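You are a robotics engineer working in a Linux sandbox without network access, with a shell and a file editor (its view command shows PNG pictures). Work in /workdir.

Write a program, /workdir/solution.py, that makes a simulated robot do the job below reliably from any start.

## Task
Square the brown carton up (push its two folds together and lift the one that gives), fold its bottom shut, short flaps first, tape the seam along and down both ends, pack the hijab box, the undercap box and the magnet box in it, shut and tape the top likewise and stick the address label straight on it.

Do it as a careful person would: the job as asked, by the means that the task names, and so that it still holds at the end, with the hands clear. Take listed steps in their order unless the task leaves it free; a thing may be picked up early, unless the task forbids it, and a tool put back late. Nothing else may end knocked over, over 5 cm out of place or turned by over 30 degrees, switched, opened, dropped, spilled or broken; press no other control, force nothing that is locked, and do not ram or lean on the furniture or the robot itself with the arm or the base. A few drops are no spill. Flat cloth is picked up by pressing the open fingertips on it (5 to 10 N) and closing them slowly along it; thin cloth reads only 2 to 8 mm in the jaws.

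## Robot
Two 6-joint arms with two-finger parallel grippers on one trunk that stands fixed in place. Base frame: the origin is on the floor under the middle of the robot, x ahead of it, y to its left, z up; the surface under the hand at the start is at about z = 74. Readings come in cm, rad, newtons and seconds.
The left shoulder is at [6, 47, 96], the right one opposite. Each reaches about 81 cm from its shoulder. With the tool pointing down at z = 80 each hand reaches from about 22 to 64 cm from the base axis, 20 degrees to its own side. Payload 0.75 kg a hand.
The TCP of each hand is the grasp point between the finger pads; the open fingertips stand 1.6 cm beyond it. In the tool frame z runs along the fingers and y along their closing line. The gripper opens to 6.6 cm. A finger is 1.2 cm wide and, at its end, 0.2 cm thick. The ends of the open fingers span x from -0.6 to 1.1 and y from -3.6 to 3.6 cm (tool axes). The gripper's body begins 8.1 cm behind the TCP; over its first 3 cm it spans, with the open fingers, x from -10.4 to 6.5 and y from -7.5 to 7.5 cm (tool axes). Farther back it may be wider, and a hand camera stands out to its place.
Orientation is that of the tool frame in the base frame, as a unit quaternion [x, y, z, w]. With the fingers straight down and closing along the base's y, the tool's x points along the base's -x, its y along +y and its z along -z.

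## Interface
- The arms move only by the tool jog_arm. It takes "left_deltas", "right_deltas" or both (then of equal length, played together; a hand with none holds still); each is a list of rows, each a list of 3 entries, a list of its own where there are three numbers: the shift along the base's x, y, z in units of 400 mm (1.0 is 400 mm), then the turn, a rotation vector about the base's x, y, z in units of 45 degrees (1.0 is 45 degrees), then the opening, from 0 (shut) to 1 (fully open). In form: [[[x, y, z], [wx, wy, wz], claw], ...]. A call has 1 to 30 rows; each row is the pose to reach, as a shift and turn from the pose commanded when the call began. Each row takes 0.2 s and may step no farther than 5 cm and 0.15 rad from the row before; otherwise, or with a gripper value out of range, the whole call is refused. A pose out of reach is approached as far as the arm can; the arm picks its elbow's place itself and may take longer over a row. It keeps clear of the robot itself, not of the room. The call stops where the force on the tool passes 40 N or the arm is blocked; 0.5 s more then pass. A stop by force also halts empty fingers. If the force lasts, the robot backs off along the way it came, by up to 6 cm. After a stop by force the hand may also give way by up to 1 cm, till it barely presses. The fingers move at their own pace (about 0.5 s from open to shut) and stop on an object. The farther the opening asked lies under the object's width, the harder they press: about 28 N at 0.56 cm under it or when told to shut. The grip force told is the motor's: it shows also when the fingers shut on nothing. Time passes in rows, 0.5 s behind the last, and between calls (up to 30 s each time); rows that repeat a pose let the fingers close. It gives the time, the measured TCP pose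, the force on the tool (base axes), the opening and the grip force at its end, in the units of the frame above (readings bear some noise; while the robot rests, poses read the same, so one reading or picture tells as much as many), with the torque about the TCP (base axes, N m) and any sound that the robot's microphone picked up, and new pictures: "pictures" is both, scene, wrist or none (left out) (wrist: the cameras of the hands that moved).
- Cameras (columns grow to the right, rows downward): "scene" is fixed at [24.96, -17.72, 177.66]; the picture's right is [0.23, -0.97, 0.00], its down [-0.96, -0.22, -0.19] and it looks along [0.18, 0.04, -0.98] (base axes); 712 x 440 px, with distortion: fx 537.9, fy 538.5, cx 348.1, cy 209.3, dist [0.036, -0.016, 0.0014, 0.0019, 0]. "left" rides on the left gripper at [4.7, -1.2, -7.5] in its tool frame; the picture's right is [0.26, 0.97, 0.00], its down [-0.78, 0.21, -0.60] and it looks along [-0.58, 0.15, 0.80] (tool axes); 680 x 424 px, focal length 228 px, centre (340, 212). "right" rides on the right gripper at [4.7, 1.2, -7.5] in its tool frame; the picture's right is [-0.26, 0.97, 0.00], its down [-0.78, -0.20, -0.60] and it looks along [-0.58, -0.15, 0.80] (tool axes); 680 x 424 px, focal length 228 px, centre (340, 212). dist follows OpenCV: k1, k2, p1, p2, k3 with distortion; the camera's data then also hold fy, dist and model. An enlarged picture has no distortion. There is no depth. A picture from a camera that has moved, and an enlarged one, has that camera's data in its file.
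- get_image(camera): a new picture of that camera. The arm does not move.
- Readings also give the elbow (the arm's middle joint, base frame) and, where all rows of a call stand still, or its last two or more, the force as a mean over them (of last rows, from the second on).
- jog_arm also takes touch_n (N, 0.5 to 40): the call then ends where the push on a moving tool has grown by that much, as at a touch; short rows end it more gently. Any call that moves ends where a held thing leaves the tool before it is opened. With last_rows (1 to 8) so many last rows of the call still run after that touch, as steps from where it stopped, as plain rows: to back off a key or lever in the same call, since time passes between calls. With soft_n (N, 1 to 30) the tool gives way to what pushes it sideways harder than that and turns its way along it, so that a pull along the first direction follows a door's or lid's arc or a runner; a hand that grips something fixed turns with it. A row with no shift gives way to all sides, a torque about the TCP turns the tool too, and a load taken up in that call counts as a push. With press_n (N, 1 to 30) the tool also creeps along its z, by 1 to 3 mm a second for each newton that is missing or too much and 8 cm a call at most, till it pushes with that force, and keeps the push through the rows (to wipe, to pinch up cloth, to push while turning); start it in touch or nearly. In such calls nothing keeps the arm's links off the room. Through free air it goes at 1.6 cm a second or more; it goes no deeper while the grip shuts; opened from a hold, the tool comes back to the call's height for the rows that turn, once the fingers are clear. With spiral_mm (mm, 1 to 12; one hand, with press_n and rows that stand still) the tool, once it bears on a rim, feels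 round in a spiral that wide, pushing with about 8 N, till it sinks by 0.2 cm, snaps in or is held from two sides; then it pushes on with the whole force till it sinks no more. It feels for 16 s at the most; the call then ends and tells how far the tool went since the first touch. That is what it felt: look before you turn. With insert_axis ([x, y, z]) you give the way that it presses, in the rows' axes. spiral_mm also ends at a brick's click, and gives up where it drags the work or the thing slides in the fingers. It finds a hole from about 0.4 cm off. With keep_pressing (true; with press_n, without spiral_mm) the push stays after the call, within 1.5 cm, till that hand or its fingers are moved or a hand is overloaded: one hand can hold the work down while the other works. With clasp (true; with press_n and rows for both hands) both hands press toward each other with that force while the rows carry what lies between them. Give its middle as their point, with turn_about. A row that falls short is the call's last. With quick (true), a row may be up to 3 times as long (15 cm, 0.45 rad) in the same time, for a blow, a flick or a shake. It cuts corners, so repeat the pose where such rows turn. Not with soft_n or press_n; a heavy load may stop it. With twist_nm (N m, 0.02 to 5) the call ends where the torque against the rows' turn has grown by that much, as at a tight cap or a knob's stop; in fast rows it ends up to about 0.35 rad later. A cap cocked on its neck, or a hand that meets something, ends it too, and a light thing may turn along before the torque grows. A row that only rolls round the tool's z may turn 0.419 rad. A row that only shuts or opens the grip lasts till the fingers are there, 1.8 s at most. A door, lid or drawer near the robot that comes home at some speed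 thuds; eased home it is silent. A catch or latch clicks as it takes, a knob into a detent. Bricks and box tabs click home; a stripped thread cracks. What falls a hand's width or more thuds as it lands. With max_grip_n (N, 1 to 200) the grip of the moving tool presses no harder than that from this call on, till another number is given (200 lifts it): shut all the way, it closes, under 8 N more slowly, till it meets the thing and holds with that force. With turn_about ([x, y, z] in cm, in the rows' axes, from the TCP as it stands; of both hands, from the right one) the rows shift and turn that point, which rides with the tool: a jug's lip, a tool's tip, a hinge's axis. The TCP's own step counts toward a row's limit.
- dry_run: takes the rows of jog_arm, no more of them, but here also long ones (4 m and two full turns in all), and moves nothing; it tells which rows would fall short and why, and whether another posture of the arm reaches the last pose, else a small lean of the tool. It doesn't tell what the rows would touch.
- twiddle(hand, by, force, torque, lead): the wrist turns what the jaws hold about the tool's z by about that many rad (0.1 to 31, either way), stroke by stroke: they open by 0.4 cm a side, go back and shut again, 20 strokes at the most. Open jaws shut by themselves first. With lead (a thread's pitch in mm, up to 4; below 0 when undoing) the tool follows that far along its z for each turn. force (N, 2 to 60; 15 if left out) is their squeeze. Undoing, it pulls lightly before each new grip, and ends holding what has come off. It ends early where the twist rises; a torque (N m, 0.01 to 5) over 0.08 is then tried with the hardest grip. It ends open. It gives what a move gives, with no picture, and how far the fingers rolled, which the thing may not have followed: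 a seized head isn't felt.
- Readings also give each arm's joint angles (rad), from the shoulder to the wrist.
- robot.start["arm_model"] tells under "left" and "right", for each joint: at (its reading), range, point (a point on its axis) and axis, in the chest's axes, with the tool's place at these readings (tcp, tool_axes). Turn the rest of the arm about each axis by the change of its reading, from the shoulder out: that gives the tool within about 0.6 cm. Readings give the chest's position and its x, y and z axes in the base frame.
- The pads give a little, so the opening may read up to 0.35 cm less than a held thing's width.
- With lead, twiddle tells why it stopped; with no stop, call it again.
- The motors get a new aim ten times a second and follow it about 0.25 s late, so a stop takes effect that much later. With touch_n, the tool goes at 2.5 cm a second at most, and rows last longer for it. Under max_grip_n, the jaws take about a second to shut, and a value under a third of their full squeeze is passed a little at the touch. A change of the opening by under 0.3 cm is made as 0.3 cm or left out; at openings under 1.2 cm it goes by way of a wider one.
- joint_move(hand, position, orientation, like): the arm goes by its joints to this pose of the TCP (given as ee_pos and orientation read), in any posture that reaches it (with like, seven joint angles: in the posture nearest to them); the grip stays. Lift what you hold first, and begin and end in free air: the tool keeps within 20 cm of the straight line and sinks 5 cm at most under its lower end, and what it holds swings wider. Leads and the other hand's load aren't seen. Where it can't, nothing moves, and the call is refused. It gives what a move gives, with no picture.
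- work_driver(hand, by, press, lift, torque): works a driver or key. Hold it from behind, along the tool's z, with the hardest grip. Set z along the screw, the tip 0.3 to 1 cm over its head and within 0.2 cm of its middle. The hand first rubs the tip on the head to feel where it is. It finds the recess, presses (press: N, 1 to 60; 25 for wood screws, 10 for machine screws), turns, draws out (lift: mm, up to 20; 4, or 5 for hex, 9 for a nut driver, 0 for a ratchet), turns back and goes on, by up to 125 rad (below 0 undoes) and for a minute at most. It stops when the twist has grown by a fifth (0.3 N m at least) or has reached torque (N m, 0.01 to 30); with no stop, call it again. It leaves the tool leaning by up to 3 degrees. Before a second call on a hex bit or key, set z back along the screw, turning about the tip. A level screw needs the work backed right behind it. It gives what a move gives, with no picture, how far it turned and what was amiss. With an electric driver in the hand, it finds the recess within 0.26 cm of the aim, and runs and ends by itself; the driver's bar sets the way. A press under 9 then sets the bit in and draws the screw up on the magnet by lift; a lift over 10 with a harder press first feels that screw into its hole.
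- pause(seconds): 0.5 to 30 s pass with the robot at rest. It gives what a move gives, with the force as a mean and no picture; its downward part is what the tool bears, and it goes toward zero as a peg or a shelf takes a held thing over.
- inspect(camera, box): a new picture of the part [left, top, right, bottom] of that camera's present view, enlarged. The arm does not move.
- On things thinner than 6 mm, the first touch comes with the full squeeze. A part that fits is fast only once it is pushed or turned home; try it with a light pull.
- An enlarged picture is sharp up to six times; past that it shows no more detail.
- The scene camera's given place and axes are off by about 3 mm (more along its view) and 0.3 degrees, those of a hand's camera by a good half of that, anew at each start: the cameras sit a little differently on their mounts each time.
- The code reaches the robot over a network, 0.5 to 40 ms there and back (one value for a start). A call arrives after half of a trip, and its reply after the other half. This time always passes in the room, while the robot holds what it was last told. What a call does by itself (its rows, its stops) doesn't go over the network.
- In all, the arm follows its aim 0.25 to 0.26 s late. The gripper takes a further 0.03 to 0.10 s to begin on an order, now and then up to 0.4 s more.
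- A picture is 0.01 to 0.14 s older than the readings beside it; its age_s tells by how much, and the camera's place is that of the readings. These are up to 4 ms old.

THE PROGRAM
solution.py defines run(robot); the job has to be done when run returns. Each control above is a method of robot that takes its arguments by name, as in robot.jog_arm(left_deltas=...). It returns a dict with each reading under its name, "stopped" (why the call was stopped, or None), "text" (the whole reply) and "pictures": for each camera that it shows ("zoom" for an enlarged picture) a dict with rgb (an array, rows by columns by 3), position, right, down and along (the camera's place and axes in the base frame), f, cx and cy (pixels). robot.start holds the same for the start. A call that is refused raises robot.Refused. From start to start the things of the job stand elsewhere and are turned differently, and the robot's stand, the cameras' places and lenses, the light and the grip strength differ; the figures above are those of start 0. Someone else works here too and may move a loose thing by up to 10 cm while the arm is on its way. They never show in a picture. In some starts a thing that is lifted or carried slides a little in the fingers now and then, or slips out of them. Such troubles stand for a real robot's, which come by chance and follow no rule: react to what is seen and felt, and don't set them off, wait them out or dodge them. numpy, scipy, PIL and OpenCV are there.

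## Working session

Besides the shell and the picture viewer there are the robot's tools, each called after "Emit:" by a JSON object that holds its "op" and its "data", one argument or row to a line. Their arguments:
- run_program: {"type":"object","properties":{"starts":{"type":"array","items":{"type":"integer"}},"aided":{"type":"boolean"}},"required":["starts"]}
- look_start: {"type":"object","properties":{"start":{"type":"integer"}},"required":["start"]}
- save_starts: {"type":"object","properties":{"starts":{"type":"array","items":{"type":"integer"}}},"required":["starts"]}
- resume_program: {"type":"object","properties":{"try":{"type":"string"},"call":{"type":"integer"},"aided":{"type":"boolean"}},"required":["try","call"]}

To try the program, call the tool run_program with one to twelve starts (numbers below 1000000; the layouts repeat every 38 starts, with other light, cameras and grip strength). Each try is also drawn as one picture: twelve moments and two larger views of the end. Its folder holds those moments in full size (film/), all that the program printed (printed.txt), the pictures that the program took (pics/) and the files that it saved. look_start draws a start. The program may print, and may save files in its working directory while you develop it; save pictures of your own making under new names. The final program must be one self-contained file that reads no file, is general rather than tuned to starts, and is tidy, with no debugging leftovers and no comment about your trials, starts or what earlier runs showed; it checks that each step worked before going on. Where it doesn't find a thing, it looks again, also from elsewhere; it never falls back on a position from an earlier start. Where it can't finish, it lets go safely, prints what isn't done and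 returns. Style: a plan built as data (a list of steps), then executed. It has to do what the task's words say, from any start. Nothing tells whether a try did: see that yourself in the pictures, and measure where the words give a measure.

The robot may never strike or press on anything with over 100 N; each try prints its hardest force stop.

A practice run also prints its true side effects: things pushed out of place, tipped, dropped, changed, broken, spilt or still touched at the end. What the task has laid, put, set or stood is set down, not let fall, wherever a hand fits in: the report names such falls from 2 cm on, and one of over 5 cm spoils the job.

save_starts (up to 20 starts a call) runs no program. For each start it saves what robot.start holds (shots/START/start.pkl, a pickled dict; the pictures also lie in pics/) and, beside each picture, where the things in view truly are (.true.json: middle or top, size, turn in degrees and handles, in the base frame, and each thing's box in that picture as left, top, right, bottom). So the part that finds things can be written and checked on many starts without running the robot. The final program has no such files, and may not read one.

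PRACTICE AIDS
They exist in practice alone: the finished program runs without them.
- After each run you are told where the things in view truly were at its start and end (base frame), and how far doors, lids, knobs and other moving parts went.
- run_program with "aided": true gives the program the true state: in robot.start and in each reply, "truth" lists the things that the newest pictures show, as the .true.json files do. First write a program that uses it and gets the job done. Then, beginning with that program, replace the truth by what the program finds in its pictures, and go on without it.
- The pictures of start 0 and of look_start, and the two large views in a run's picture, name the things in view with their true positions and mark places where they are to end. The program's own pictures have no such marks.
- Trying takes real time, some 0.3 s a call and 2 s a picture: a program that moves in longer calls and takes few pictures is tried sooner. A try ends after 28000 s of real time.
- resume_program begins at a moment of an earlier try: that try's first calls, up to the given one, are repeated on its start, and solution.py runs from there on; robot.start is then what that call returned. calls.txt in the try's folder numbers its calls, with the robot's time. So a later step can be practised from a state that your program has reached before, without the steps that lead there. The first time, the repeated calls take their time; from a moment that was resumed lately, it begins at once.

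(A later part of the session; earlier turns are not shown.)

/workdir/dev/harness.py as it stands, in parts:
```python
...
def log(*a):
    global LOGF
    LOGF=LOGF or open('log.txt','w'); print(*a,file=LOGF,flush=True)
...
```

Emit:
{"op": "run_program", "data": {
  "starts": [1,2,3,4],
  "aided": true
}}

```text
start 1: the program ran to its end; ended at 547 s after 296 calls; force stops 1, the hardest at 40 N; side effects: none; picture: runs/103_start1/film.png
truly, at the start (base frame, cm): brown carton middle [47.6, -5.5, 74.2], turned -75.0 degrees; hijab box middle [52.5, 12.8, 75.9], turned -165.0 degrees; brown carton inside top [43.3, -6.6, 81.8], turned -75.0 degrees; undercap box middle [57.2, 25.8, 75.7], turned -105.0 degrees; magnet box middle [37.5, 27.2, 75.3], turned -15.0 degrees; address label middle [69.2, 20.1, 81.5], turned -93.0 degrees; rung bracket middle [43.3, 40.5, 76.1], turned -90.0 degrees; rung bracket middle [49.1, 40.5, 76.1], turned -86.0 degrees; rung bracket middle [37.5, 40.5, 76.1], turned -94.0 degrees; rung bracket middle [54.9, 40.5, 76.1], turned -94.0 degrees; rung middle [51.5, 45.7, 75.9], turned 0.0 degrees; rung bracket middle [60.7, 40.5, 76.1], turned -90.0 degrees; brown carton left bottom flap middle [38.5, -4.3, 74.8], turned to 0.0 degrees (shut 90.0, open 0.0); brown carton front bottom flap middle [39.1, -7.8, 74.2], turned to 0.0 degrees (shut 90.0, open 0.0); rung middle [51.5, 50.5, 75.9], turned 0.0 degrees; brown carton back bottom flap middle [43.0, -22.3, 75.1], turned to 0.0 degrees (shut 90.0, open 0.0)
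truly, at the end (base frame, cm): brown carton middle [34.0, -7.7, 86.6], turned -47.0 degrees; hijab box middle [49.8, 34.2, 75.9], turned -165.0 degrees; brown carton inside top [39.6, -2.5, 91.1], turned -47.0 degrees; undercap box middle [55.8, 25.7, 75.7], turned -108.0 degrees; magnet box middle [37.5, 27.2, 75.3], turned -15.0 degrees; address label middle [69.2, 20.1, 81.5], turned -93.0 degrees; rung bracket middle [37.5, 40.5, 76.1], turned -94.0 degrees; rung bracket middle [43.3, 40.5, 76.1], turned -90.0 degrees; brown carton left wall middle [31.9, 5.8, 86.6], turned to 90.3 degrees (shut 90.0, open 0.0); brown carton left bottom flap middle [34.6, 3.0, 91.2], turned to 92.0 degrees (shut 90.0, open 0.0); rung bracket middle [49.1, 40.5, 76.1], turned -86.0 degrees; red tape gun middle [51.1, -41.1, 76.9], turned -5.0 degrees; rung middle [51.5, 45.7, 75.9], turned 0.0 degrees; rung bracket middle [54.9, 40.5, 76.1], turned -94.0 degrees; rung middle [51.5, 50.5, 75.9], turned 0.0 degrees; brown carton back bottom flap middle [42.4, 0.2, 91.7], turned to 90.3 degrees (shut 90.0, open 0.0)
truly, parts that move: brown carton left bottom flap turns from 90 (shut) to 0 (open) degrees: 0 at the start, 0 to 152.1 on the way, 92 at the end; brown carton front bottom flap turns from 90 (shut) to 0 (open) degrees: 0 at the start, -1.5 to 90.4 on the way, 90.3 at the end; brown carton back bottom flap turns from 90 (shut) to 0 (open) degrees: 0 at the start, -1.5 to 90.4 on the way, 90.3 at the end; brown carton left wall turns from 90 (shut) to 0 (open) degrees: 2 at the start, 2 to 135 on the way, 90.3 at the end; brown carton left top flap turns from 90 (shut) to 0 (open) degrees: 0 at the start, 0 to 0 on the way, -0 at the end; brown carton front top flap turns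 from 90 (shut) to 0 (open) degrees: 0 at the start, -2.1 to 0.8 on the way, -0.2 at the end; brown carton back wall turns from 90 (shut) to 0 (open) degrees: 178 at the start, 45 to 178 on the way, 89.7 at the end; brown carton back top flap turns from 90 (shut) to 0 (open) degrees: 0 at the start, 0 to 5.3 on the way, 2 at the end
Trying to move the boxes out of the way: the undercap box is no longer where it was.
Trying to tape the bottom: the tape gun does not bear on the carton.
Trying to tape the bottom: the right arm cannot reach that.
Trying to tape the bottom: the right arm cannot reach that.
Trying to tape the bottom: the right arm cannot reach that.
UNDONE tape the bottom

start 2: the program ran to its end; ended at 531 s after 274 calls; force stops 0; side effects: none; picture: runs/103_start2/film.png
truly, at the start (base frame, cm): brown carton middle [36.6, -14.4, 74.2], turned -84.0 degrees; hijab box middle [52.5, 5.6, 75.9], turned 5.0 degrees; brown carton inside top [32.1, -14.9, 81.8], turned -84.0 degrees; undercap box middle [34.7, 27.3, 75.7], turned 76.0 degrees; magnet box middle [38.0, 14.2, 75.3], turned 115.0 degrees; address label middle [53.0, 20.3, 81.5], turned -111.0 degrees; brown carton left wall middle [36.2, -10.9, 74.8], turned to 2.0 degrees (shut 90.0, open 0.0); brown carton left bottom flap middle [27.8, -11.8, 74.8], turned to 0.0 degrees (shut 90.0, open 0.0); brown carton front bottom flap middle [27.7, -15.3, 74.2], turned to 0.0 degrees (shut 90.0, open 0.0); brown carton left top flap middle [44.7, -10.0, 74.8], turned to 0.0 degrees (shut 90.0, open 0.0); brown carton front top flap middle [45.4, -13.5, 74.2], turned to 0.0 degrees (shut 90.0, open 0.0); brown carton back wall middle [38.1, -29.3, 75.1], turned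 to 178.0 degrees (shut 90.0, open 0.0); brown carton back bottom flap middle [29.3, -30.2, 75.1], turned to 0.0 degrees (shut 90.0, open 0.0); brown carton back top flap middle [47.0, -28.4, 75.1], turned to 0.0 degrees (shut 90.0, open 0.0); label feeder middle [55.4, 19.3, 77.7], turned -111.0 degrees; rung bracket middle [32.5, 35.5, 76.1], turned -94.0 degrees
truly, at the end (base frame, cm): brown carton middle [29.3, 46.3, 76.9], turned -78.0 degrees; hijab box middle [30.3, 26.2, 75.9], turned 89.0 degrees; undercap box middle [42.2, 29.0, 75.7], turned -166.0 degrees; magnet box middle [41.1, 20.8, 75.3], turned 164.0 degrees; address label middle [53.0, 20.3, 81.5], turned -111.0 degrees; brown carton back wall middle [29.4, 45.6, 92.3], turned to 92.6 degrees (shut 90.0, open 0.0); brown carton back bottom flap middle [22.1, 44.1, 89.3], turned to 51.8 degrees (shut 90.0, open 0.0); brown carton back top flap middle [38.1, 47.5, 92.2], turned to 1.3 degrees (shut 90.0, open 0.0); brown carton right bottom flap middle [26.4, 37.8, 84.8], turned to 91.1 degrees (shut 90.0, open 0.0); brown carton right wall middle [31.7, 35.0, 84.6], turned to 87.4 degrees (shut 90.0, open 0.0); brown carton right top flap middle [40.0, 36.8, 84.6], turned to 1.1 degrees (shut 90.0, open 0.0); brown carton left bottom flap middle [23.3, 52.2, 84.5], turned to 91.4 degrees (shut 90.0, open 0.0); brown carton front bottom flap middle [22.0, 44.7, 80.0], turned to 52.0 degrees (shut 90.0, open 0.0); brown carton left wall middle [27.0, 56.9, 84.6], turned to 87.4 degrees (shut 90.0, open 0.0); rung bracket middle [32.9, 34.4, 76.1], turned -85.0 degrees; rung bracket middle [38.3, 35.5, 76.1], turned -89.0 degrees
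truly, parts that move: brown carton left wall turns from 90 (shut) to 0 (open) degrees: 2 at the start, 2 to 135 on the way, 87.4 at the end; brown carton left bottom flap turns from 90 (shut) to 0 (open) degrees: 0 at the start, 0 to 153.9 on the way, 91.4 at the end; brown carton front bottom flap turns from 90 (shut) to 0 (open) degrees: 0 at the start, -1.5 to 90.4 on the way, 52 at the end; brown carton left top flap turns from 90 (shut) to 0 (open) degrees: 0 at the start, 0 to 0 on the way, 0 at the end; brown carton front top flap turns from 90 (shut) to 0 (open) degrees: 0 at the start, -0.7 to 2 on the way, -0.6 at the end; brown carton back wall turns from 90 (shut) to 0 (open) degrees: 178 at the start, 45 to 178 on the way, 92.6 at the end; brown carton back bottom flap turns from 90 (shut) to 0 (open) degrees: 0 at the start, -1.4 to 90.4 on the way, 51.8 at the end; brown carton back top flap turns from 90 (shut) to 0 (open) degrees: 0 at the start, 0 to 2.7 on the way, 1.3 at the end
Trying to move the boxes out of the way: the magnet box is no longer where it was.
Trying to move the boxes out of the way: the magnet box is no longer where it was.
Trying to fold the long bottom flaps: the carton is not to be seen.
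Trying to fold the long bottom flaps: the carton is not to be seen.
Trying to fold the long bottom flaps: the carton is not to be seen.
Trying to fold the long bottom flaps: the carton is not to be seen.
UNDONE fold the long bottom flaps

start 3: the program ran to its end; ended at 521 s after 281 calls; force stops 14, the hardest at 40 N; side effects: swap gun is still touched; picture: runs/103_start3/film.png
truly, at the start (base frame, cm): brown carton middle [44.0, -15.5, 74.2], turned -90.0 degrees; hijab box middle [32.8, 5.4, 75.9], turned -3.0 degrees; brown carton inside top [39.5, -15.5, 81.8], turned -90.0 degrees; undercap box middle [52.5, 1.5, 75.7], turned -29.0 degrees; magnet box middle [30.3, 22.7, 75.3], turned 153.0 degrees; address label middle [56.0, 14.0, 81.5], turned -90.0 degrees; brown carton left bottom flap middle [35.5, -12.0, 74.8], turned to 0.0 degrees (shut 90.0, open 0.0); brown carton front bottom flap middle [35.1, -15.5, 74.2], turned to 0.0 degrees (shut 90.0, open 0.0); brown carton left wall middle [44.0, -12.0, 74.8], turned to 2.0 degrees (shut 90.0, open 0.0); brown carton back bottom flap middle [35.1, -30.5, 75.1], turned to 0.0 degrees (shut 90.0, open 0.0); rung bracket middle [32.5, 30.5, 76.1], turned -94.0 degrees; rung bracket middle [38.3, 30.5, 76.1], turned -90.0 degrees; brown carton back wall middle [44.0, -30.5, 75.1], turned to 178.0 degrees (shut 90.0, open 0.0); rung bracket middle [44.1, 30.5, 76.1], turned -86.0 degrees; label feeder middle [58.6, 14.0, 77.7], turned -90.0 degrees; brown carton left top flap middle [52.5, -12.0, 74.8], turned to 0.0 degrees (shut 90.0, open 0.0)
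truly, at the end (base frame, cm): brown carton middle [30.8, -7.0, 86.6], turned -56.0 degrees; hijab box middle [45.1, 24.1, 75.9], turned 12.0 degrees; brown carton inside top [37.2, -2.7, 91.1], turned -56.0 degrees; undercap box middle [31.0, 24.3, 75.7], turned 88.0 degrees; magnet box middle [57.8, 25.0, 75.3], turned 87.0 degrees; address label middle [56.0, 14.0, 81.5], turned -90.0 degrees; red tape gun middle [32.4, 16.8, 110.1], turned -47.0 degrees; brown carton back bottom flap middle [40.7, -1.0, 91.8], turned to 89.2 degrees (shut 90.0, open 0.0); brown carton left bottom flap middle [33.1, 3.1, 91.0], turned to 95.0 degrees (shut 90.0, open 0.0); brown carton front bottom flap middle [34.0, -4.8, 91.7], turned to 90.5 degrees (shut 90.0, open 0.0); brown carton right bottom flap middle [41.5, -9.0, 91.0], turned to 94.2 degrees (shut 90.0, open 0.0); brown carton back wall middle [43.9, 1.1, 86.6], turned to 92.3 degrees (shut 90.0, open 0.0); brown carton left wall middle [31.1, 6.4, 86.6], turned to 87.7 degrees (shut 90.0, open 0.0); brown carton right wall middle [43.5, -12.2, 86.6], turned to 87.7 degrees (shut 90.0, open 0.0); rung bracket middle [38.3, 30.5, 76.1], turned -90.0 degrees; rung bracket middle [44.1, 30.5, 76.1], turned -86.0 degrees
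truly, parts that move: brown carton left bottom flap turns from 90 (shut) to 0 (open) degrees: 0 at the start, 0 to 151.6 on the way, 95 at the end; brown carton front bottom flap turns from 90 (shut) to 0 (open) degrees: 0 at the start, -1.5 to 90.6 on the way, 90.5 at the end; brown carton left wall turns from 90 (shut) to 0 (open) degrees: 2 at the start, 2 to 135 on the way, 87.7 at the end; brown carton back bottom flap turns from 90 (shut) to 0 (open) degrees: 0 at the start, -1.5 to 90.4 on the way, 89.2 at the end; brown carton back wall turns from 90 (shut) to 0 (open) degrees: 178 at the start, 45 to 178 on the way, 92.3 at the end; brown carton left top flap turns from 90 (shut) to 0 (open) degrees: 0 at the start, 0 to 0 on the way, -0 at the end; brown carton back top flap turns from 90 (shut) to 0 (open) degrees: 0 at the start, 0 to 4.8 on the way, 1.9 at the end; brown carton front top flap turns from 90 (shut) to 0 (open) degrees: 0 at the start, -2.1 to 0.9 on the way, 0.6 at the end
Trying to move the boxes out of the way: the magnet box is no longer where it was.
Trying to square the carton up: the arm stopped (stopped in row 4 (right hand): the force on the tool passed its limit at 40 N (the readings are from after the stop); the commanded pose is now the measured one).
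Trying to tape the bottom: the arm stopped (stopped in row 1 (right hand): the force on the tool passed its limit at 40 N (the readings are from after the stop); the commanded pose is now the measured one).
Trying to tape the bottom: the arm stopped (stopped in row 4 (right hand): the force on the tool passed its limit at 40 N (the readings are from after the stop); the commanded pose is now the measured one).
Trying to tape the bottom: the arm stopped (stopped in row 3 (right hand): the force on the tool passed its limit at 40 N (the readings are from after the stop); the commanded pose is now the measured one).
Trying to tape the bottom: the arm stopped (stopped in row 3 (right hand): the force on the tool passed its limit at 40 N (the readings are from after the stop); the commanded pose is now the measured one).
UNDONE tape the bottom

start 4: the program ran to its end; ended at 474 s after 240 calls; force stops 1, the hardest at 40 N; side effects: none; picture: runs/103_start4/film.png
truly, at the start (base frame, cm): brown carton middle [46.0, -6.6, 74.2], turned -78.0 degrees; hijab box middle [39.3, 20.2, 75.9], turned -77.0 degrees; brown carton inside top [41.6, -7.6, 81.8], turned -78.0 degrees; undercap box middle [55.9, 15.4, 75.7], turned -165.0 degrees; magnet box middle [43.9, 33.8, 75.3], turned 28.0 degrees; address label middle [54.8, 30.6, 81.5], turned -94.0 degrees; brown carton left bottom flap middle [36.9, -5.0, 74.8], turned to 0.0 degrees (shut 90.0, open 0.0); brown carton front bottom flap middle [37.3, -8.5, 74.2], turned to 0.0 degrees (shut 90.0, open 0.0); brown carton left wall middle [45.2, -3.2, 74.8], turned to 2.0 degrees (shut 90.0, open 0.0); brown carton back bottom flap middle [40.4, -23.2, 75.1], turned to 0.0 degrees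 (shut 90.0, open 0.0); brown carton back wall middle [49.1, -21.3, 75.1], turned to 178.0 degrees (shut 90.0, open 0.0); brown carton left top flap middle [53.5, -1.4, 74.8], turned to 0.0 degrees (shut 90.0, open 0.0); brown carton front top flap middle [54.7, -4.8, 74.2], turned to 0.0 degrees (shut 90.0, open 0.0); rung bracket middle [32.5, 40.5, 76.1], turned -94.0 degrees; rung bracket middle [38.3, 40.5, 76.1], turned -90.0 degrees; brown carton back top flap middle [57.8, -19.4, 75.1], turned to 0.0 degrees (shut 90.0, open 0.0)
truly, at the end (base frame, cm): brown carton middle [30.6, -8.2, 86.6], turned -56.0 degrees; hijab box middle [30.7, 32.7, 75.9], turned 89.0 degrees; brown carton inside top [36.9, -3.9, 91.1], turned -56.0 degrees; undercap box middle [55.9, 15.4, 75.7], turned -165.0 degrees; magnet box middle [43.9, 33.8, 75.3], turned 28.0 degrees; address label middle [54.8, 30.6, 81.5], turned -94.0 degrees; rung bracket middle [32.5, 40.5, 76.1], turned -94.0 degrees; rung bracket middle [38.3, 40.5, 76.1], turned -90.0 degrees; rung bracket middle [44.1, 40.5, 76.1], turned -86.0 degrees; brown carton left wall middle [30.7, 5.4, 86.6], turned to 89.9 degrees (shut 90.0, open 0.0); rung middle [46.5, 45.7, 75.9], turned 0.0 degrees; brown carton left bottom flap middle [32.8, 2.3, 91.3], turned to 90.1 degrees (shut 90.0, open 0.0); rung bracket middle [49.9, 40.5, 76.1], turned -94.0 degrees; rung middle [46.5, 50.5, 75.9], turned 0.0 degrees; rung rest middle [46.5, 50.5, 75.0], turned -90.0 degrees; rung middle [46.5, 55.3, 75.9], turned 0.0 degrees
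truly, parts that move: brown carton left bottom flap turns from 90 (shut) to 0 (open) degrees: 0 at the start, 0 to 149 on the way, 90.1 at the end; brown carton front bottom flap turns from 90 (shut) to 0 (open) degrees: 0 at the start, -1.5 to 90.3 on the way, 53.3 at the end; brown carton left wall turns from 90 (shut) to 0 (open) degrees: 2 at the start, 2 to 135 on the way, 89.9 at the end; brown carton back bottom flap turns from 90 (shut) to 0 (open) degrees: 0 at the start, -0.5 to 90.3 on the way, 53.3 at the end; brown carton back wall turns from 90 (shut) to 0 (open) degrees: 178 at the start, 45 to 178 on the way, 90.1 at the end; brown carton left top flap turns from 90 (shut) to 0 (open) degrees: 0 at the start, 0 to 0 on the way, -0 at the end; brown carton front top flap turns from 90 (shut) to 0 (open) degrees: 0 at the start, -1.3 to 0.9 on the way, 0.7 at the end; brown carton back top flap turns from 90 (shut) to 0 (open) degrees: 0 at the start, -0.4 to 2.7 on the way, 1 at the end
Trying to tape the bottom: the arm stopped (stopped in row 1 (left hand): the force on the tool passed its limit at 40 N (the readings are from after the stop); the commanded pose is now the measured one).
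Trying to tape the bottom: the tape gun is not to be seen.
Trying to tape the bottom: the tape gun is not to be seen.
Trying to tape the bottom: the tape gun is not to be seen.
UNDONE tape the bottom
```

```bash
cd /workdir; cat /tmp/t31.txt | cut -c1-100; ./lg 103_start1 170 | grep -v "heard: rip$" 
```

```text
 0 sq -17 drag h [-3.  3.] | -4 | -6 | -8  STUCK [8, 48, 29] 4.4s
 1 sq -13 | -4  u15  m0  4.7s
 2 sq -14 | -4  u0  h15  m0  2.6s
 3 sq -16 | -4  h0  m0  u28  1.9s
 4 sq -13 | -4  3.7s
Place(x=np.float64(54.27054545454545), y=np.float64(-13.307636363636364), yaw=np.float64(-134.978342
 5 sq -13 | -4  h0  6.7s
 6 sq -17 | -4  m0  h28  u15  2.6s
 7 sq -13 | -4  h0  u0  m0  3.1s
 8 sq -13 | -4  h0  m0  4.1s
 9 sq -13 drag m [-3.  3.] | -4  u0  m0  2.8s
10 sq -14 | -4  h0  u0  4.1s
11 sq -13 | -4  u0  6.5s
12 sq -14 drag m [-7. -2.] | -4  u0  m28  h0  3.0s
13 sq -13 | -4  h0  u0  m0  2.9s
14 sq -17 | -4  h15  m0  u0  2.3s
Place(x=np.float64(48.95854545454546), y=np.float64(-9.904), yaw=np.float64(-89.83782136118268))
15 sq -13 | -4  h15  m0 drag u [-7.  1.] | -4  u15  8.9s
16 sq -17 drag h [-2.  3.] | -4 | -6 | -8  STUCK [6, 55, 30] 9.4s
17 sq -16 | -4  h0  u0  7.5s
18 sq -13 | -4  h0  u0  10.7s
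19 sq -13 | -4  h0  u0  5.2s
20 sq -13 | -4  h0  u28  5.7s
21 sq -13 | -4  m28  h0  7.6s
22 sq -13 | -4  h0  u0  9.0s
23 sq -17 | -4  h0  u0  m0  2.2s
24 sq -17 | -4 | -6 | -8  STUCK [14, 27, 62] 3.6s
25 sq -17 | -4 | -6 | -8  STUCK [4, 43, 2] 7.8s
26 sq -13 | -4  h28  u0  3.2s
Place(x=np.float64(47.49818181818182), y=np.float64(-12.545454545454545), yaw=np.float64(-102.934300
27 sq -13 | -4  h0  9.3s
28 sq -13 | -4  u40  m-15  h0  7.6s
Place(x=np.float64(45.275636363636366), y=np.float64(-8.664727272727273), yaw=np.float64(-99.8550087
29 sq -13 | -4  h0  10.7s
30 sq -13 | -4  h0  3.5s
Place(x=np.float64(54.31709090909091), y=np.float64(-16.356363636363632), yaw=np.float64(-95.3434837
31 sq -16 | -4  u0  m0 drag h [-3.  3.] | -4 | -6 | -8  STUCK [8, 14, 31] 17.9s
32 sq -17 | -4  h0  m40  u0  2.8s
33 sq -13 | -4  h0  u0  m15  4.2s
34 sq -13 | -4  u0  m0  h0  5.3s
35 sq -17 | -4  h0  u0  m0  2.2s
Place(x=np.float64(47.77163636363637), y=np.float64(-18.11927272727273), yaw=np.float64(-93.44577968
36 sq -17 | -4  h0  u0  6.3s
37 sq -17 drag m [-3. -2.] | -4  u15  m0  h0  1.6s
/workdir/runs/103_start1
>> 0 find the things call 0 t=0 04:43:01
   fit_flat_carton [47.8, -5.0, -74.6] TRUE [47.6, -5.5, -75.0] 6.7s
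>> 1 move the boxes out of the way call 57 t=92 04:44:05
   look_closely hijab box [52.5, 13.0, 14.9] exp [52.6, 12.9, 15.4] TRUE ([52.5, 12.8, 75.9], -165.0, 0) 0.7s
   hold_now slid [0.0, -0.0, 0.0] [0.0, 1.0, 0.0] open 5.4 0.8s
   look_closely undercap box None exp [57.4, 25.9, 74.7] TRUE ([62.9, 27.4, 75.7], -108.0, 0) 1.2s
XX call 82 Trouble('the undercap box is no longer where it was') take_box:2123 < make_room:2204
   look_closely undercap box [63.1, 27.3, 72.8] exp [63.1, 27.5, 72.1] TRUE ([62.9, 27.4, 75.7], -108.0, 0) 1.1s
   look_closely hijab box [49.9, 33.8, -164.8] exp [50.0, 33.9, -164.2] TRUE ([49.8, 33.9, 75.9], -165.0, 0) 0.7s
   hold_now slid [-0.4, -0.0, 0.0] [0.0, 1.3, 0.0] open 5.4 0.9s
>> 2 square the carton up call 117 t=182 04:45:24
   fit_flat_carton [47.6, -5.0, -74.6] TRUE [47.6, -5.5, -75.0] 3.9s
   fit_flat_carton [47.9, -4.8, -74.6] TRUE [47.6, -5.5, -75.0] 0.3s
   fit_flat_carton [42.1, -5.2, -78.4] TRUE [42.1, -5.8, -79.0] 4.9s
   fit_flat_carton [42.2, -5.9, -79.0] TRUE [42.1, -5.8, -79.0] 0.6s
   fit_flat_carton [40.6, -6.0, -90.5] TRUE [40.4, -6.6, -90.0] 3.6s
   fit_flat_carton [40.5, -6.5, -90.5] TRUE [40.4, -6.6, -90.0] 0.3s
   fit_lying_carton ([41.9, -3.4, -90.3], 50) TRUE [41.7, -3.8, -90.0] {'lw': 50, 'rw': 50, 'bw': 130, 'lbf': 0, 'ltf': 0, 'rbf': 0, 'rtf': 0, 'bbf': 0, 'btf': 0, 'fbf': 
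   fit_lying_carton ([41.6, -8.8, -88.1], 102) TRUE [41.2, -6.8, -88.0] {'rbf': 0, 'rw': 93, 'bbf': 0, 'bw': 87, 'rtf': 0} (74.2, 0) 1.9s
>> 3 stand the carton bottom up call 169 t=296 04:46:30
   fit_lying_carton ([41.5, -8.9, -88.1], 102) TRUE [41.2, -6.8, -88.0] {'rbf': 0, 'rw': 93, 'bbf': 0, 'bw': 87, 'rtf': 0} (74.2, 0) 2.1s
   confirm [-1.7, -0.0, 0.0] -1 0.71 0.7
   fit_standing_carton ([38.0, -3.4, -49.2], (6, 0, 0, 0, 16)) TRUE [37.4, -2.3, -50.0] {'fbf': 1, 'rbf': 0, 'lbf': 0, 'rw': 78, 'lw': 78} (86.6, 90) 13.3s
>> 4 fold the short bottom flaps call 186 t=335 04:47:03
   fit_standing_carton ([38.2, -3.4, -48.3], (6, 0, 0, 0, 16)) TRUE [37.4, -2.3, -50.0] {'fbf': 1, 'rbf': 0, 'lbf': 0, 'rw': 78, 'lw': 78} (86.6, 90) 18.7s
   confirm [-0.1, -0.1, 0.0] -2 0.67 0.68
   !! call 193 stopped in row 5 (right hand): the held thing left the tool; the commanded pose is now the measured one 
   fit_standing_carton ([38.0, -3.2, -52.8], (-6, 90, 0, 85, 0)) TRUE [37.8, -3.9, -53.0] {'fbf': -1, 'rbf': 86, 'rw': 92, 'lw': 92, 'lbf': 92, 'bbf': -1} (86.6, 90) 2.3s
>> 5 fold the long bottom flaps call 198 t=387 04:47:48
   fit_standing_carton ([38.0, -3.3, -52.5], (-6, 90, 0, 85, 0)) TRUE [37.8, -3.9, -53.0] {'fbf': -1, 'rbf': 86, 'rw': 92, 'lw': 92, 'lbf': 92, 'bbf': -1} (86.6, 90) 2.3s
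   confirm [-0.0, -0.2, 0.0] 0 0.7 0.7
   fit_standing_carton ([38.4, -2.6, -53.1], (50, 85, 54, 90, 0)) TRUE [38.2, -3.2, -54.0] {'fbf': 53, 'rbf': 88, 'rw': 91, 'lw': 91, 'lbf': 92} (86.6, 90) 2.1s
>> 6 tape the bottom call 217 t=423 04:48:11
   fit_standing_carton ([38.3, -2.8, -54.2], (50, 90, 54, 90, 0)) TRUE [38.2, -3.2, -54.0] {'fbf': 53, 'rbf': 88, 'rw': 91, 'lw': 91, 'lbf': 92} (86.6, 90) 2.0s
   confirm [-0.2, 0.2, 0.0] 1 0.72 0.72
   go 241 [15.5, 0.0, 1.0] -25 0.0 at [15.8, -0.0, 0.9] lead [0.0, 0.0, 0.0] pt [0.0, 0.0, 0.0] F [-0.1, 3.3, -0.5] pry 0  
   sight [-0.3, -0.5, 0.6]
   go 243 [13.5, 0.0, -5.0] -25 0.0 at [13.7, -0.0, -5.0] lead [-0.3, 0.0, 0.1] pt [-0.3, -0.5, 0.6] F [0.3, -1.2, 1.6] pry 0  
   go 246 [12.5, 0.0, -1.7] -25 6.1 at [12.4, 0.2, -1.8] lead [0.0, -0.0, 0.6] pt [0.2, 0.6, 0.6] F [2.7, 6.0, -2.8] pry 4  
   go 247 [12.8, 0.0, 2.4] -25 0.0 at [13.2, -0.1, 3.0] lead [0.0, -0.1, 0.7] pt [0.1, 0.5, 0.6] F [0.2, 0.1, 1.3] pry 0  
   go 248 [9.8, 0.0, 2.4] 5 0.0 at [10.7, -0.1, 3.1] lead [0.0, -0.1, 0.7] pt [0.1, 0.5, 0.6] F [-0.1, 1.5, 2.0] pry 0  
   go 249 [9.8, 0.0, 2.4] 5 0.0 at [10.1, -0.1, 2.5] lead [-0.7, -0.1, 0.2] pt [0.1, 0.5, 0.6] F [0.2, 0.8, 2.2] pry 0  
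   go 259 [-3.0, 0.0, 1.2] 36 2.0 at [-3.2, -0.0, 1.0] lead [-0.7, 0.0, 0.0] pt [-0.1, 0.4, 0.6] F [-0.8, 1.3, 2.2] pry 0  
   go 261 [-6.0, 0.0, 1.2] 48 3.1 at [-6.0, -0.1, 1.1] lead [-0.6, 0.1, 0.0] pt [-0.3, 0.3, 0.6] F [0.1, 0.2, 2.9] pry 0  
   go 263 [-8.3, 0.0, 1.2] 52 4.1 at [-8.0, -0.2, 1.2] lead [-0.7, 0.3, 0.0] pt [-0.4, 0.2, 0.6] F [0.7, -1.2, 4.4] pry 0  
   go 265 [-13.3, 0.0, 1.6] 52 0.0 at [-13.5, 0.8, 2.8] lead [-1.0, 0.4, 0.0] pt [-0.4, 0.1, 0.6] F [-1.0, 1.2, 1.8] pry 0  
   go 266 [-13.1, 0.0, -2.0] 56 0.0 at [-13.5, 0.7, -0.8] lead [-1.0, 0.4, 0.0] pt [-0.4, 0.1, 0.6] F [-1.1, 1.1, 1.7] pry 0  
   go 267 [-13.1, 0.0, -2.0] 56 0.0 at [-13.4, 0.2, -2.2] lead [-0.7, -0.2, -0.9] pt [-0.4, 0.1, 0.6] F [-1.2, 0.8, 1.9] pry 0  
   go 269 [-12.5, 0.0, -2.0] 56 3.2 at [-13.2, 0.4, -2.8] lead [0.0, -0.5, 0.3] pt [0.1, -0.2, 0.6] F [-3.2, 1.5, 1.2] pry 10  
   go 270 [-12.5, 0.0, -3.3] 54 2.0 at [-8.7, -0.2, 1.4] lead [0.0, -0.7, 0.8] pt [0.6, -0.5, 0.7] F [-1.2, 0.9, 1.8] pry 10  
   go 271 [-12.5, 0.0, -3.3] 54 2.0 at [-13.3, 0.1, -6.3] lead [0.0, -0.7, -2.1] pt [0.1, -0.2, 0.6] F [-2.2, 0.8, 1.6] pry 10  
   go 272 [-12.5, 0.0, -3.3] 54 2.0 at [-8.7, 0.0, 0.5] lead [0.0, -0.7, -0.3] pt [0.6, -0.5, 0.7] F [-1.3, 1.2, 1.7] pry 10  
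   go 273 [-12.5, 0.0, -3.3] 54 2.0 at [-13.3, 0.1, -6.8] lead [0.0, -0.7, -2.5] pt [0.1, -0.2, 0.6] F [-2.4, 1.6, 1.4] pry 10  
   go 274 [-12.5, 0.0, -3.3] 54 2.0 at [-12.6, 0.2, -5.2] lead [0.0, -0.8, -0.4] pt [0.6, -0.5, 0.7] F [-1.4, 1.9, 1.2] pry 10  
XX call 274 Trouble('the tape gun does not bear on the carton') press:1860 < run_tape:1913 < tape_seam:1939
   !! call 276  heard: snap
   !! call 277 stopped in row 11 (right hand): the force on the tool passed its limit at 40 N (the readings are from after the stop); the commanded pose is now the measur
XX call 277 Trouble('the arm stopped (stopped in row 11 (right hand): the force on the tool passed its limit at 40 N (the readings are from after the stop); the commanded
   fit_standing_carton ([39.7, -2.2, -47.5], (36, 90, 54, 90, 0)) TRUE [39.5, -2.6, -47.0] {'fbf': 90, 'rbf': 90, 'rw': 90, 'lw': 90, 'lbf': 92} (86.6, 90) 1.7s
XX call 281 Trouble('the right arm cannot reach that') travel:492 < move_carton:1528 < carry_carton:1550 < shift_carton:1585 < tape_seam:1937
   fit_standing_carton ([39.7, -2.2, -47.2], (36, 90, 54, 90, 0)) TRUE [39.5, -2.6, -47.0] {'fbf': 90, 'rbf': 90, 'rw': 90, 'lw': 90, 'lbf': 92} (86.6, 90) 1.7s
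XX call 294 Trouble('the right arm cannot reach that') travel:492 < move_carton:1528 < carry_carton:1550 < shift_carton:1585 < tape_seam:1937
   fit_standing_carton ([39.7, -2.1, -47.2], (36, 90, 54, 90, 0)) TRUE [39.5, -2.6, -47.0] {'fbf': 90, 'rbf': 90, 'rw': 90, 'lw': 90, 'lbf': 92} (86.6, 90) 1.5s
XX call 295 Trouble('the right arm cannot reach that') travel:492 < move_carton:1528 < carry_carton:1550 < shift_carton:1585 < tape_seam:1937
END ['tape the bottom'] 546.8 04:49:34
```

```bash
cd /workdir; cat > lg <<'E'
#!/bin/bash
# lg [run-prefix] [width] : log of the newest (or named) run
d=$(ls -d /workdir/runs/${1:-}* | tail -1); echo $d; cat $d/log.txt | grep -v "^== saved" | grep -Ev '^ +!! call [0-9]+ +heard: (rip)$' | sed -E "s/; the commanded pose is now the measured one//g; s/ \(the readings are from after the stop\)//g; s/the force on the tool passed its limit at 40 N/F40/g; s/'//g; s/\.0\b//g; s/, / /g; s/fit_standing_carton/stand/; s/fit_lying_carton/lying/; s/fit_flat_carton/flat/; s/ \w+: 0\b//g; s/ [0-9.]+s$//; s/ 0?[0-9]+:[0-9]+:[0-9]+$//" | cut -c1-${2:-170}
E
./lg 103_start2 | tail -22; ./lg 103_start3 | grep -v "flat \|hold_now" | head -60; ./lg 103_start4 | tail -22
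```

```text
   confirm [0.1 -0.1 0] -1 0.65 0.65
   stand None TRUE [20.8 44.3 -75] {bbf: 52 bw: 90 rbf: 92 fbf: 52 lbf: 92 rw: 90 lw: 90 btf: 1 ftf: -1} (94.6 44)
   stand None TRUE [21.9 44.7 -78] {bw: 93 bbf: 52 btf: 1 rbf: 91 rw: 87 rtf: 1 lbf: 91 fbf: 52 lw: 87} (76.9 0)
   stand None TRUE [21.9 44.7 -78] {bw: 93 bbf: 52 btf: 1 rbf: 91 rw: 87 rtf: 1 lbf: 91 fbf: 52 lw: 87} (76.9 0)
   stand None TRUE [21.9 44.7 -78] {bw: 93 bbf: 52 btf: 1 rbf: 91 rw: 87 lbf: 91 fbf: 52 lw: 87} (76.9 0)
XX call 240 Trouble(the carton is not to be seen) find:1107 < find_carton:1304 < fold_long_flaps:1692
   stand None TRUE [21.9 44.7 -78] {bw: 93 bbf: 52 btf: 1 rbf: 91 rw: 87 lbf: 91 fbf: 52 lw: 87} (76.9 0)
   stand None TRUE [21.9 44.7 -78] {bw: 93 bbf: 52 btf: 1 rbf: 91 rw: 87 rtf: 1 lbf: 91 fbf: 52 lw: 87} (76.9 0)
   stand None TRUE [21.9 44.7 -78] {bw: 93 bbf: 52 btf: 1 rbf: 91 rw: 87 rtf: 1 lbf: 91 fbf: 52 lw: 87} (76.9 0)
   stand None TRUE [21.9 44.7 -78] {bw: 93 bbf: 52 btf: 1 rbf: 91 rw: 87 lbf: 91 fbf: 52 lw: 87} (76.9 0)
XX call 251 Trouble(the carton is not to be seen) find:1107 < find_carton:1304 < shift_carton:1577 < fold_long_flaps:1690
   stand None TRUE [21.9 44.7 -78] {bw: 93 bbf: 52 btf: 1 rbf: 91 rw: 87 lbf: 91 fbf: 52 lw: 87} (76.9 0)
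   stand None TRUE [21.9 44.7 -78] {bw: 93 bbf: 52 btf: 1 rbf: 91 rw: 87 rtf: 1 lbf: 91 fbf: 52 lw: 87} (76.9 0)
   stand None TRUE [21.9 44.7 -78] {bw: 93 bbf: 52 btf: 1 rbf: 91 rw: 87 rtf: 1 lbf: 91 fbf: 52 lw: 87} (76.9 0)
   stand None TRUE [21.9 44.7 -78] {bw: 93 bbf: 52 btf: 1 rbf: 91 rw: 87 rtf: 1 lbf: 91 fbf: 52 lw: 87} (76.9 0)
XX call 262 Trouble(the carton is not to be seen) find:1107 < find_carton:1304 < shift_carton:1577 < fold_long_flaps:1690
   stand None TRUE [21.9 44.7 -78] {bw: 93 bbf: 52 btf: 1 rbf: 91 rw: 87 rtf: 1 lbf: 91 fbf: 52 lw: 87} (76.9 0)
   stand None TRUE [21.9 44.7 -78] {bw: 93 bbf: 52 btf: 1 rbf: 91 rw: 87 rtf: 1 lbf: 91 fbf: 52 lw: 87} (76.9 0)
   stand None TRUE [21.9 44.7 -78] {bw: 93 bbf: 52 btf: 1 rbf: 91 rw: 87 rtf: 1 lbf: 91 fbf: 52 lw: 87} (76.9 0)
   stand None TRUE [21.9 44.7 -78] {bw: 93 bbf: 52 btf: 1 rbf: 91 rw: 87 rtf: 1 lbf: 91 fbf: 52 lw: 87} (76.9 0)
XX call 273 Trouble(the carton is not to be seen) find:1107 < find_carton:1304 < shift_carton:1577 < fold_long_flaps:1690
END [fold the long bottom flaps] 531.4
/workdir/runs/103_start3
>> 0 find the things call 0 t=0
>> 1 move the boxes out of the way call 56 t=91
   look_closely hijab box [32.4 4.8 180] exp [32.8 5.4 174.9] TRUE ([32.8 5.4 75.9] -3 0)
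   look_closely magnet box None exp [30.6 22.6 -28] TRUE ([30.1 15.3 75.3] 153 0)
XX call 82 Trouble(the magnet box is no longer where it was) take_box:2123 < make_room:2204
   look_closely undercap box [52.7 1.3 153.6] exp [52.7 1.6 150.2] TRUE ([52.5 1.5 75.7] -29 0)
   look_closely magnet box [30 14.7 -24.2] exp [30.2 15.2 -29.1] TRUE ([30.1 15.3 75.3] 153 0)
   look_closely undercap box [49.9 3.9 -26.3] exp [49.9 4.1 -28.6] TRUE ([49.7 4.2 75.7] -29 0)
>> 2 square the carton up call 131 t=200
   !! call 146 stopped in row 4 (right hand): F40 
XX call 146 Trouble(the arm stopped (stopped in row 4 (right hand): F40)) move:417 < raise_fold:1460 < square_up:1510
   lying ([41.5 -13.7 -90.7] 50) TRUE [41.3 -14 -91] {lw: 50 bw: 130} (74.2 0)
   lying ([41.2 -16.6 -90.1] 90) TRUE [40.9 -17 -90] {rbf: 0 rw: 93 bw: 87} (74.2 0)
>> 3 stand the carton bottom up call 174 t=303
   lying ([41.1 -16.7 -89.9] 90) TRUE [40.9 -17 -90] {rbf: 0 rw: 93 bw: 87} (74.2 0)
   confirm [0.5 -0 0] 2 0.66 0.63
   stand ([38.2 -3.1 -54.9] (-6 0 0 12 16)) TRUE [37.5 -2.9 -54] {rbf: 0 fbf: 1 rw: 82} (86.6 90)
>> 4 fold the short bottom flaps call 191 t=344
   stand ([38.2 -3.1 -54.4] (-6 0 0 12 16)) TRUE [37.5 -2.9 -54] {rbf: 0 fbf: 1 rw: 82} (86.6 90)
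   confirm [-0.5 0.2 0] 0 0.56 0.55
   !! call 198 stopped in row 6 (left hand): the held thing left the tool 
   stand ([37.6 -3.1 -54.9] (-6 85 0 85 0)) TRUE [37.2 -3 -54] {fbf: -1 rbf: 94 rw: 89 lw: 89} (86.6 90)
>> 5 fold the long bottom flaps call 203 t=394
   stand ([37.6 -3.1 -54.9] (-6 85 0 85 0)) TRUE [37.2 -3 -54] {fbf: -1 rbf: 94 rw: 89 lw: 89} (86.6 90)
   confirm [0.1 0.3 0] 0 0.65 0.65
   stand ([37.4 -3.1 -56.6] (50 90 50 90 0)) TRUE [37 -2.6 -56] {fbf: 53 rbf: 94 rw: 87 lw: 87} (86.6 90)
>> 6 tape the bottom call 222 t=431
   stand ([37.4 -3.1 -56.3] (50 90 50 90 0)) TRUE [37 -2.6 -56] {fbf: 53 rbf: 94 rw: 87 lw: 87} (86.6 90)
   confirm [-4.6 0.3 0] -1 0.59 0.58
   go 244 [15.5 0 1] -25 0 at [15.8 0.1 1.2] lead [0 0 0] pt [0 0 0] F [-0.1 0.9 0.6] pry 0  
   sight [-0.2 -0.1 1.7]
   go 246 [13.5 0 -5] -25 0 at [13.8 -0.1 -5.1] lead [-0.2 -0.1 -0.1] pt [-0.2 -0.1 1.7] F [0.1 0.5 0.6] pry 0  
   go 247 [12.5 0 -5] -25 4.5 at [11.9 -0.4 -5.3] lead [0 0.1 -0] pt [-0.2 -0.1 1.7] F [2.9 0.5 0.2] pry 0  
   go 248 [12.5 0 -5] -25 5 at [12.7 -0 -5.4] lead [0 0.3 0.1] pt [-0.5 -0.6 1.7] F [3.7 -0.1 0.8] pry 2  
   go 249 [12.5 0 -3.2] -25 5.6 at [12.5 0.1 -3.4] lead [0 0.3 0.4] pt [-0.4 -0.5 1.7] F [3 4.3 -2.3] pry 2  
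   go 250 [12.5 0 -1.7] -25 6 at [12.3 0.3 -1.6] lead [0 0.2 0.5] pt [-0.4 -0.5 1.7] F [3.3 4.5 -1.9] pry 2  heard: rip
   go 251 [12.8 0 2.4] -25 0 at [13.3 0.1 2.8] lead [0 0.1 0.5] pt [-0.5 -0.6 1.7] F [0.5 -2.7 2.2] pry 0  
   go 252 [9.8 0 2.4] 5 0 at [10.6 0 2.7] lead [0 0.1 0.5] pt [-0.5 -0.6 1.7] F [-0.6 0.8 4.7] pry 0  
   go 253 [9.8 0 2.4] 5 0 at [10.2 0 2.7] lead [-0.6 0.1 0.2] pt [-0.5 -0.6 1.7] F [-0.3 1.2 4] pry 0  
   go 254 [9.8 0 1.2] 8 6.2 at [10.1 0.3 2.5] lead [-0.9 0 0] pt [-0.5 -0.6 1.7] F [0.6 -1.1 8.3] pry 0  heard: rip
   go 255 [9.8 0 1.2] 8 4.4 at [9.9 -0.3 1.9] lead [-1.1 -0.1 0] pt [0.1 -0.5 1.8] F [0.8 -0.6 4.5] pry 0  
   go 256 [6.5 0 1.2] 8 6.5 at [7.1 -0.1 1.3] lead [-1.1 0 0] pt [0.7 -0.4 1.8] F [1.1 -1 6.8] pry 0  heard: rip
   go 257 [3 0 1.2] 8 4.4 at [3 -0.1 1.2] lead [-1.5 0.1 0] pt [0.8 -0.4 1.8] F [1.3 -1.5 4.4] pry 0  heard: rip
   go 262 [0 0 1.2] 22 4.7 at [-0.1 -0.2 1.2] lead [-1.5 0.2 0] pt [0.8 -0.4 1.8] F [1.2 -1.9 5] pry 0  heard: rip
   go 263 [-3 0 1.2] 36 4 at [-3.1 -0.1 1.1] lead [-1.4 0.3 0] pt [0.7 -0.4 1.8] F [0.8 -0.5 4.2] pry 0  heard: rip
   go 264 [-6 0 1.2] 48 4.3 at [-6.1 -0.2 1.2] lead [-1.4 0.4 0] pt [0.7 -0.4 1.8] F [1.1 -1.3 4.4] pry 0  heard: rip
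   go 265 [-8.3 0 1.2] 52 4.3 at [-8.5 -0.2 1.1] lead [-1.3 0.5 0] pt [0.7 -0.5 1.8] F [0.9 -1.1 4.3] pry 0  heard: rip
   go 266 [-10 0 1.2] 52 4.4 at [-9.8 0 1.3] lead [-1.1 0.6 0] pt [0.6 -0.5 1.8] F [0.9 -1 4.3] pry 1  heard: rip
   go 267 [-13.3 0 1.6] 52 0 at [-13.7 0.8 2.7] lead [-1.2 0.6 0] pt [0.7 -0.5 1.8] F [-0.9 0.8 1.7] pry 0  
   go 268 [-13.1 0 -2] 56 0 at [-13.4 1 -0.9] lead [-1.2 0.6 0] pt [0.7 -0.5 1.8] F [-1.1 1.5 1.6] pry 0  
   !! call 269 stopped in row 1 (right hand): F40 
XX call 269 Trouble(the arm stopped (stopped in row 1 (right hand): F40)) move:417 < go:421 < go:1818 < go:2591 < hover:1827
   !! call 270 stopped in row 3 (right hand): F40 
   !! call 271 stopped in row 6 (right hand): F40 
   !! call 272 stopped in row 3 (right hand): F40 
XX call 272 Trouble(the arm stopped (stopped in row 3 (right hand): F40)) move:417 < _sweep:483 < travel:499 < reach:509 < put_gun_back:1767
   !! call 273 stopped in row 4 (right hand): F40 
XX call 273 Trouble(the arm stopped (stopped in row 4 (right hand): F40)) move:417 < _sweep:483 < travel:499 < stand_clear:1080 < views:1084
   !! call 274 stopped in row 3 (right hand): F40 
   stand ([37.5 -4.1 -56.6] (0 85 0 85 0)) TRUE [37.4 -4.5 -57] {fbf: -1 rbf: 89 rw: 91 lw: 91 lbf: 90} (86.6 90)
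>> 5 fold the long bottom flaps call 145 t=309
   stand ([37.5 -4.2 -56.3] (0 85 0 85 0)) TRUE [37.4 -4.5 -57] {fbf: -1 rbf: 89 rw: 91 lw: 91 lbf: 90} (86.6 90)
   confirm [-0.1 0 0] -1 0.73 0.74
   stand ([37.2 -4.3 -56.7] (54 85 50 85 0)) TRUE [37.3 -4.4 -56] {fbf: 53 rbf: 88 rw: 90 lw: 90 lbf: 90} (86.6 90)
>> 6 tape the bottom call 163 t=342
   stand ([37.3 -4.3 -57] (54 85 50 85 0)) TRUE [37.3 -4.4 -56] {fbf: 53 rbf: 88 rw: 90 lw: 90 lbf: 90} (86.6 90)
   confirm [-0 -0 0] 0 0.64 0.64
   go 185 [15.5 0 1] -25 0 at [15.6 -0.1 1] lead [0 0 0] pt [0 0 0] F [0.1 0.3 1.1] pry 0  
   sight [0 0 0]
   go 187 [13.5 0 -5] -25 0 at [13.5 0 -5.1] lead [-0.1 0.1 -0] pt [0 0 0] F [-0.5 1.9 -0.2] pry 0  
   go 188 [12.5 0 -5] -25 4.5 at [9.9 -0.5 -4.6] lead [0 0 0] pt [0 0 0] F [-0.1 0.3 0.6] pry 0  
   go 189 [12.5 0 -5] -25 4.5 at [9.9 -0.1 -4.7] lead [0 0.3 -0.2] pt [-0.3 -0.5 -0.1] F [-0.3 1 0.2] pry 0  
   !! call 190 stopped in row 1 (left hand): F40 heard: thud
XX call 190 Trouble(the arm stopped (stopped in row 1 (left hand): F40)) move:417 < go:421 < go:1818 < go:2591 < press:1845
   stand ([37 -3.8 -55.7] (54 85 50 85 0)) TRUE [36.9 -4 -56] {fbf: 53 rbf: 88 rw: 90 lw: 90 lbf: 90} (86.6 90)
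XX call 207 Trouble(the tape gun is not to be seen) find:1107 < find_gun:1218 < take_gun:1743 < tape_seam:1938
   stand ([36.9 -3.8 -56] (54 85 50 85 0)) TRUE [36.9 -4 -56] {fbf: 53 rbf: 88 rw: 90 lw: 90 lbf: 90} (86.6 90)
XX call 222 Trouble(the tape gun is not to be seen) find:1107 < find_gun:1218 < take_gun:1743 < tape_seam:1938
   stand ([36.9 -3.8 -56] (54 85 50 85 0)) TRUE [36.9 -4 -56] {fbf: 53 rbf: 88 rw: 90 lw: 90 lbf: 90} (86.6 90)
XX call 237 Trouble(the tape gun is not to be seen) find:1107 < find_gun:1218 < take_gun:1743 < tape_seam:1938
END [tape the bottom] 473.7
```

```bash
cd /workdir; ./lg 103_start2 | grep -n -A8 ">> 5" | head -14; ls runs/103_start2/film runs/103_start4/film; ls runs/103_start4/pics/*png | tail -32 | xargs -n1 basename | tr '\n' ' '; sed -n 183,192p runs/103_start4/calls.txt; ./lg 103_start2 | head -14
```

```text
30:>> 5 fold the long bottom flaps call 213 t=419
31-   stand ([38 -3.7 -54.1] (0 90 0 85 0)) TRUE [37.3 -3.7 -53] {fbf: -1 rbf: 93 rw: 88 lw: 88} (86.6 90)
32-   confirm [0.1 -0.1 0] -1 0.65 0.65
33-   stand None TRUE [20.8 44.3 -75] {bbf: 52 bw: 90 rbf: 92 fbf: 52 lbf: 92 rw: 90 lw: 90 btf: 1 ftf: -1} (94.6 44)
34-   stand None TRUE [21.9 44.7 -78] {bw: 93 bbf: 52 btf: 1 rbf: 91 rw: 87 rtf: 1 lbf: 91 fbf: 52 lw: 87} (76.9 0)
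35-   stand None TRUE [21.9 44.7 -78] {bw: 93 bbf: 52 btf: 1 rbf: 91 rw: 87 rtf: 1 lbf: 91 fbf: 52 lw: 87} (76.9 0)
36-   stand None TRUE [21.9 44.7 -78] {bw: 93 bbf: 52 btf: 1 rbf: 91 rw: 87 lbf: 91 fbf: 52 lw: 87} (76.9 0)
37-XX call 240 Trouble(the carton is not to be seen) find:1107 < find_carton:1304 < fold_long_flaps:1692
38-   stand None TRUE [21.9 44.7 -78] {bw: 93 bbf: 52 btf: 1 rbf: 91 rw: 87 lbf: 91 fbf: 52 lw: 87} (76.9 0)
runs/103_start2/film:
00_0s.png
01_39s.png
02_78s.png
03_98s.png
04_122s.png
05_173s.png
06_196s.png
07_253s.png
08_339s.png
09_414s.png
10_476s.png
11_531s.png

runs/103_start4/film:
00_0s.png
01_37s.png
02_62s.png
03_85s.png
04_96s.png
05_132s.png
06_149s.png
07_233s.png
08_336s.png
09_401s.png
10_428s.png
11_474s.png
110_scene.png 125_zoom.png 137_zoom.png 138_zoom.png 143_scene.png 156_zoom.png 157_zoom.png 160_scene.png 170_zoom.png 171_zoom.png 173_scene.png 189_zoom.png 190_zoom.png 192_scene.png 196_right.png 204_scene.png 213_zoom.png 224_zoom.png 226_scene.png 229_right.png 232_right.png 235_right.png 240_zoom.png 242_scene.png 245_right.png 248_right.png 251_right.png 255_zoom.png 258_scene.png 261_right.png 264_right.png 267_right.png 183 378.9 s joint_move
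184 380.2 s jog_arm
185 381.9 s jog_arm
186 382.0 s inspect
187 384.3 s jog_arm
188 385.2 s jog_arm
189 386.0 s jog_arm
190 387.1 s jog_arm
191 388.3 s jog_arm
192 389.8 s jog_arm
/workdir/runs/103_start2
>> 0 find the things call 0 t=0
   flat [36.9 -14.8 -83.5] TRUE [36.6 -14.4 -84]
>> 1 move the boxes out of the way call 60 t=100
   look_closely undercap box [34.9 27 77] exp [35 27.3 79.5] TRUE ([34.7 27.3 75.7] 76 0)
   hold_now slid [-0.1 -0 -0.3] [0 0 0] open 4.85
   look_closely hijab box [52.6 5.5 6.9] exp [53.2 5.5 5] TRUE ([52.5 5.6 75.9] 5 0)
   hold_now slid [0.1 -0 -0.2] [0 0 0] open 5.38
   look_closely magnet box None exp [38.4 14.3 108.8] TRUE ([38 14.2 75.3] 115 0)
XX call 105 Trouble(the magnet box is no longer where it was) take_box:2123 < make_room:2204
   look_closely magnet box None exp [38.3 14.2 109] TRUE ([38 14.2 75.3] 115 0)
XX call 117 Trouble(the magnet box is no longer where it was) take_box:2123 < make_room:2204
   look_closely magnet box [38.3 14 116.9] exp [38.4 14.2 109.7] TRUE ([38 14.2 75.3] 115 0)
   hold_now slid [-0.4 0 0.1] [0 -18.9 -0] open 4.36
```

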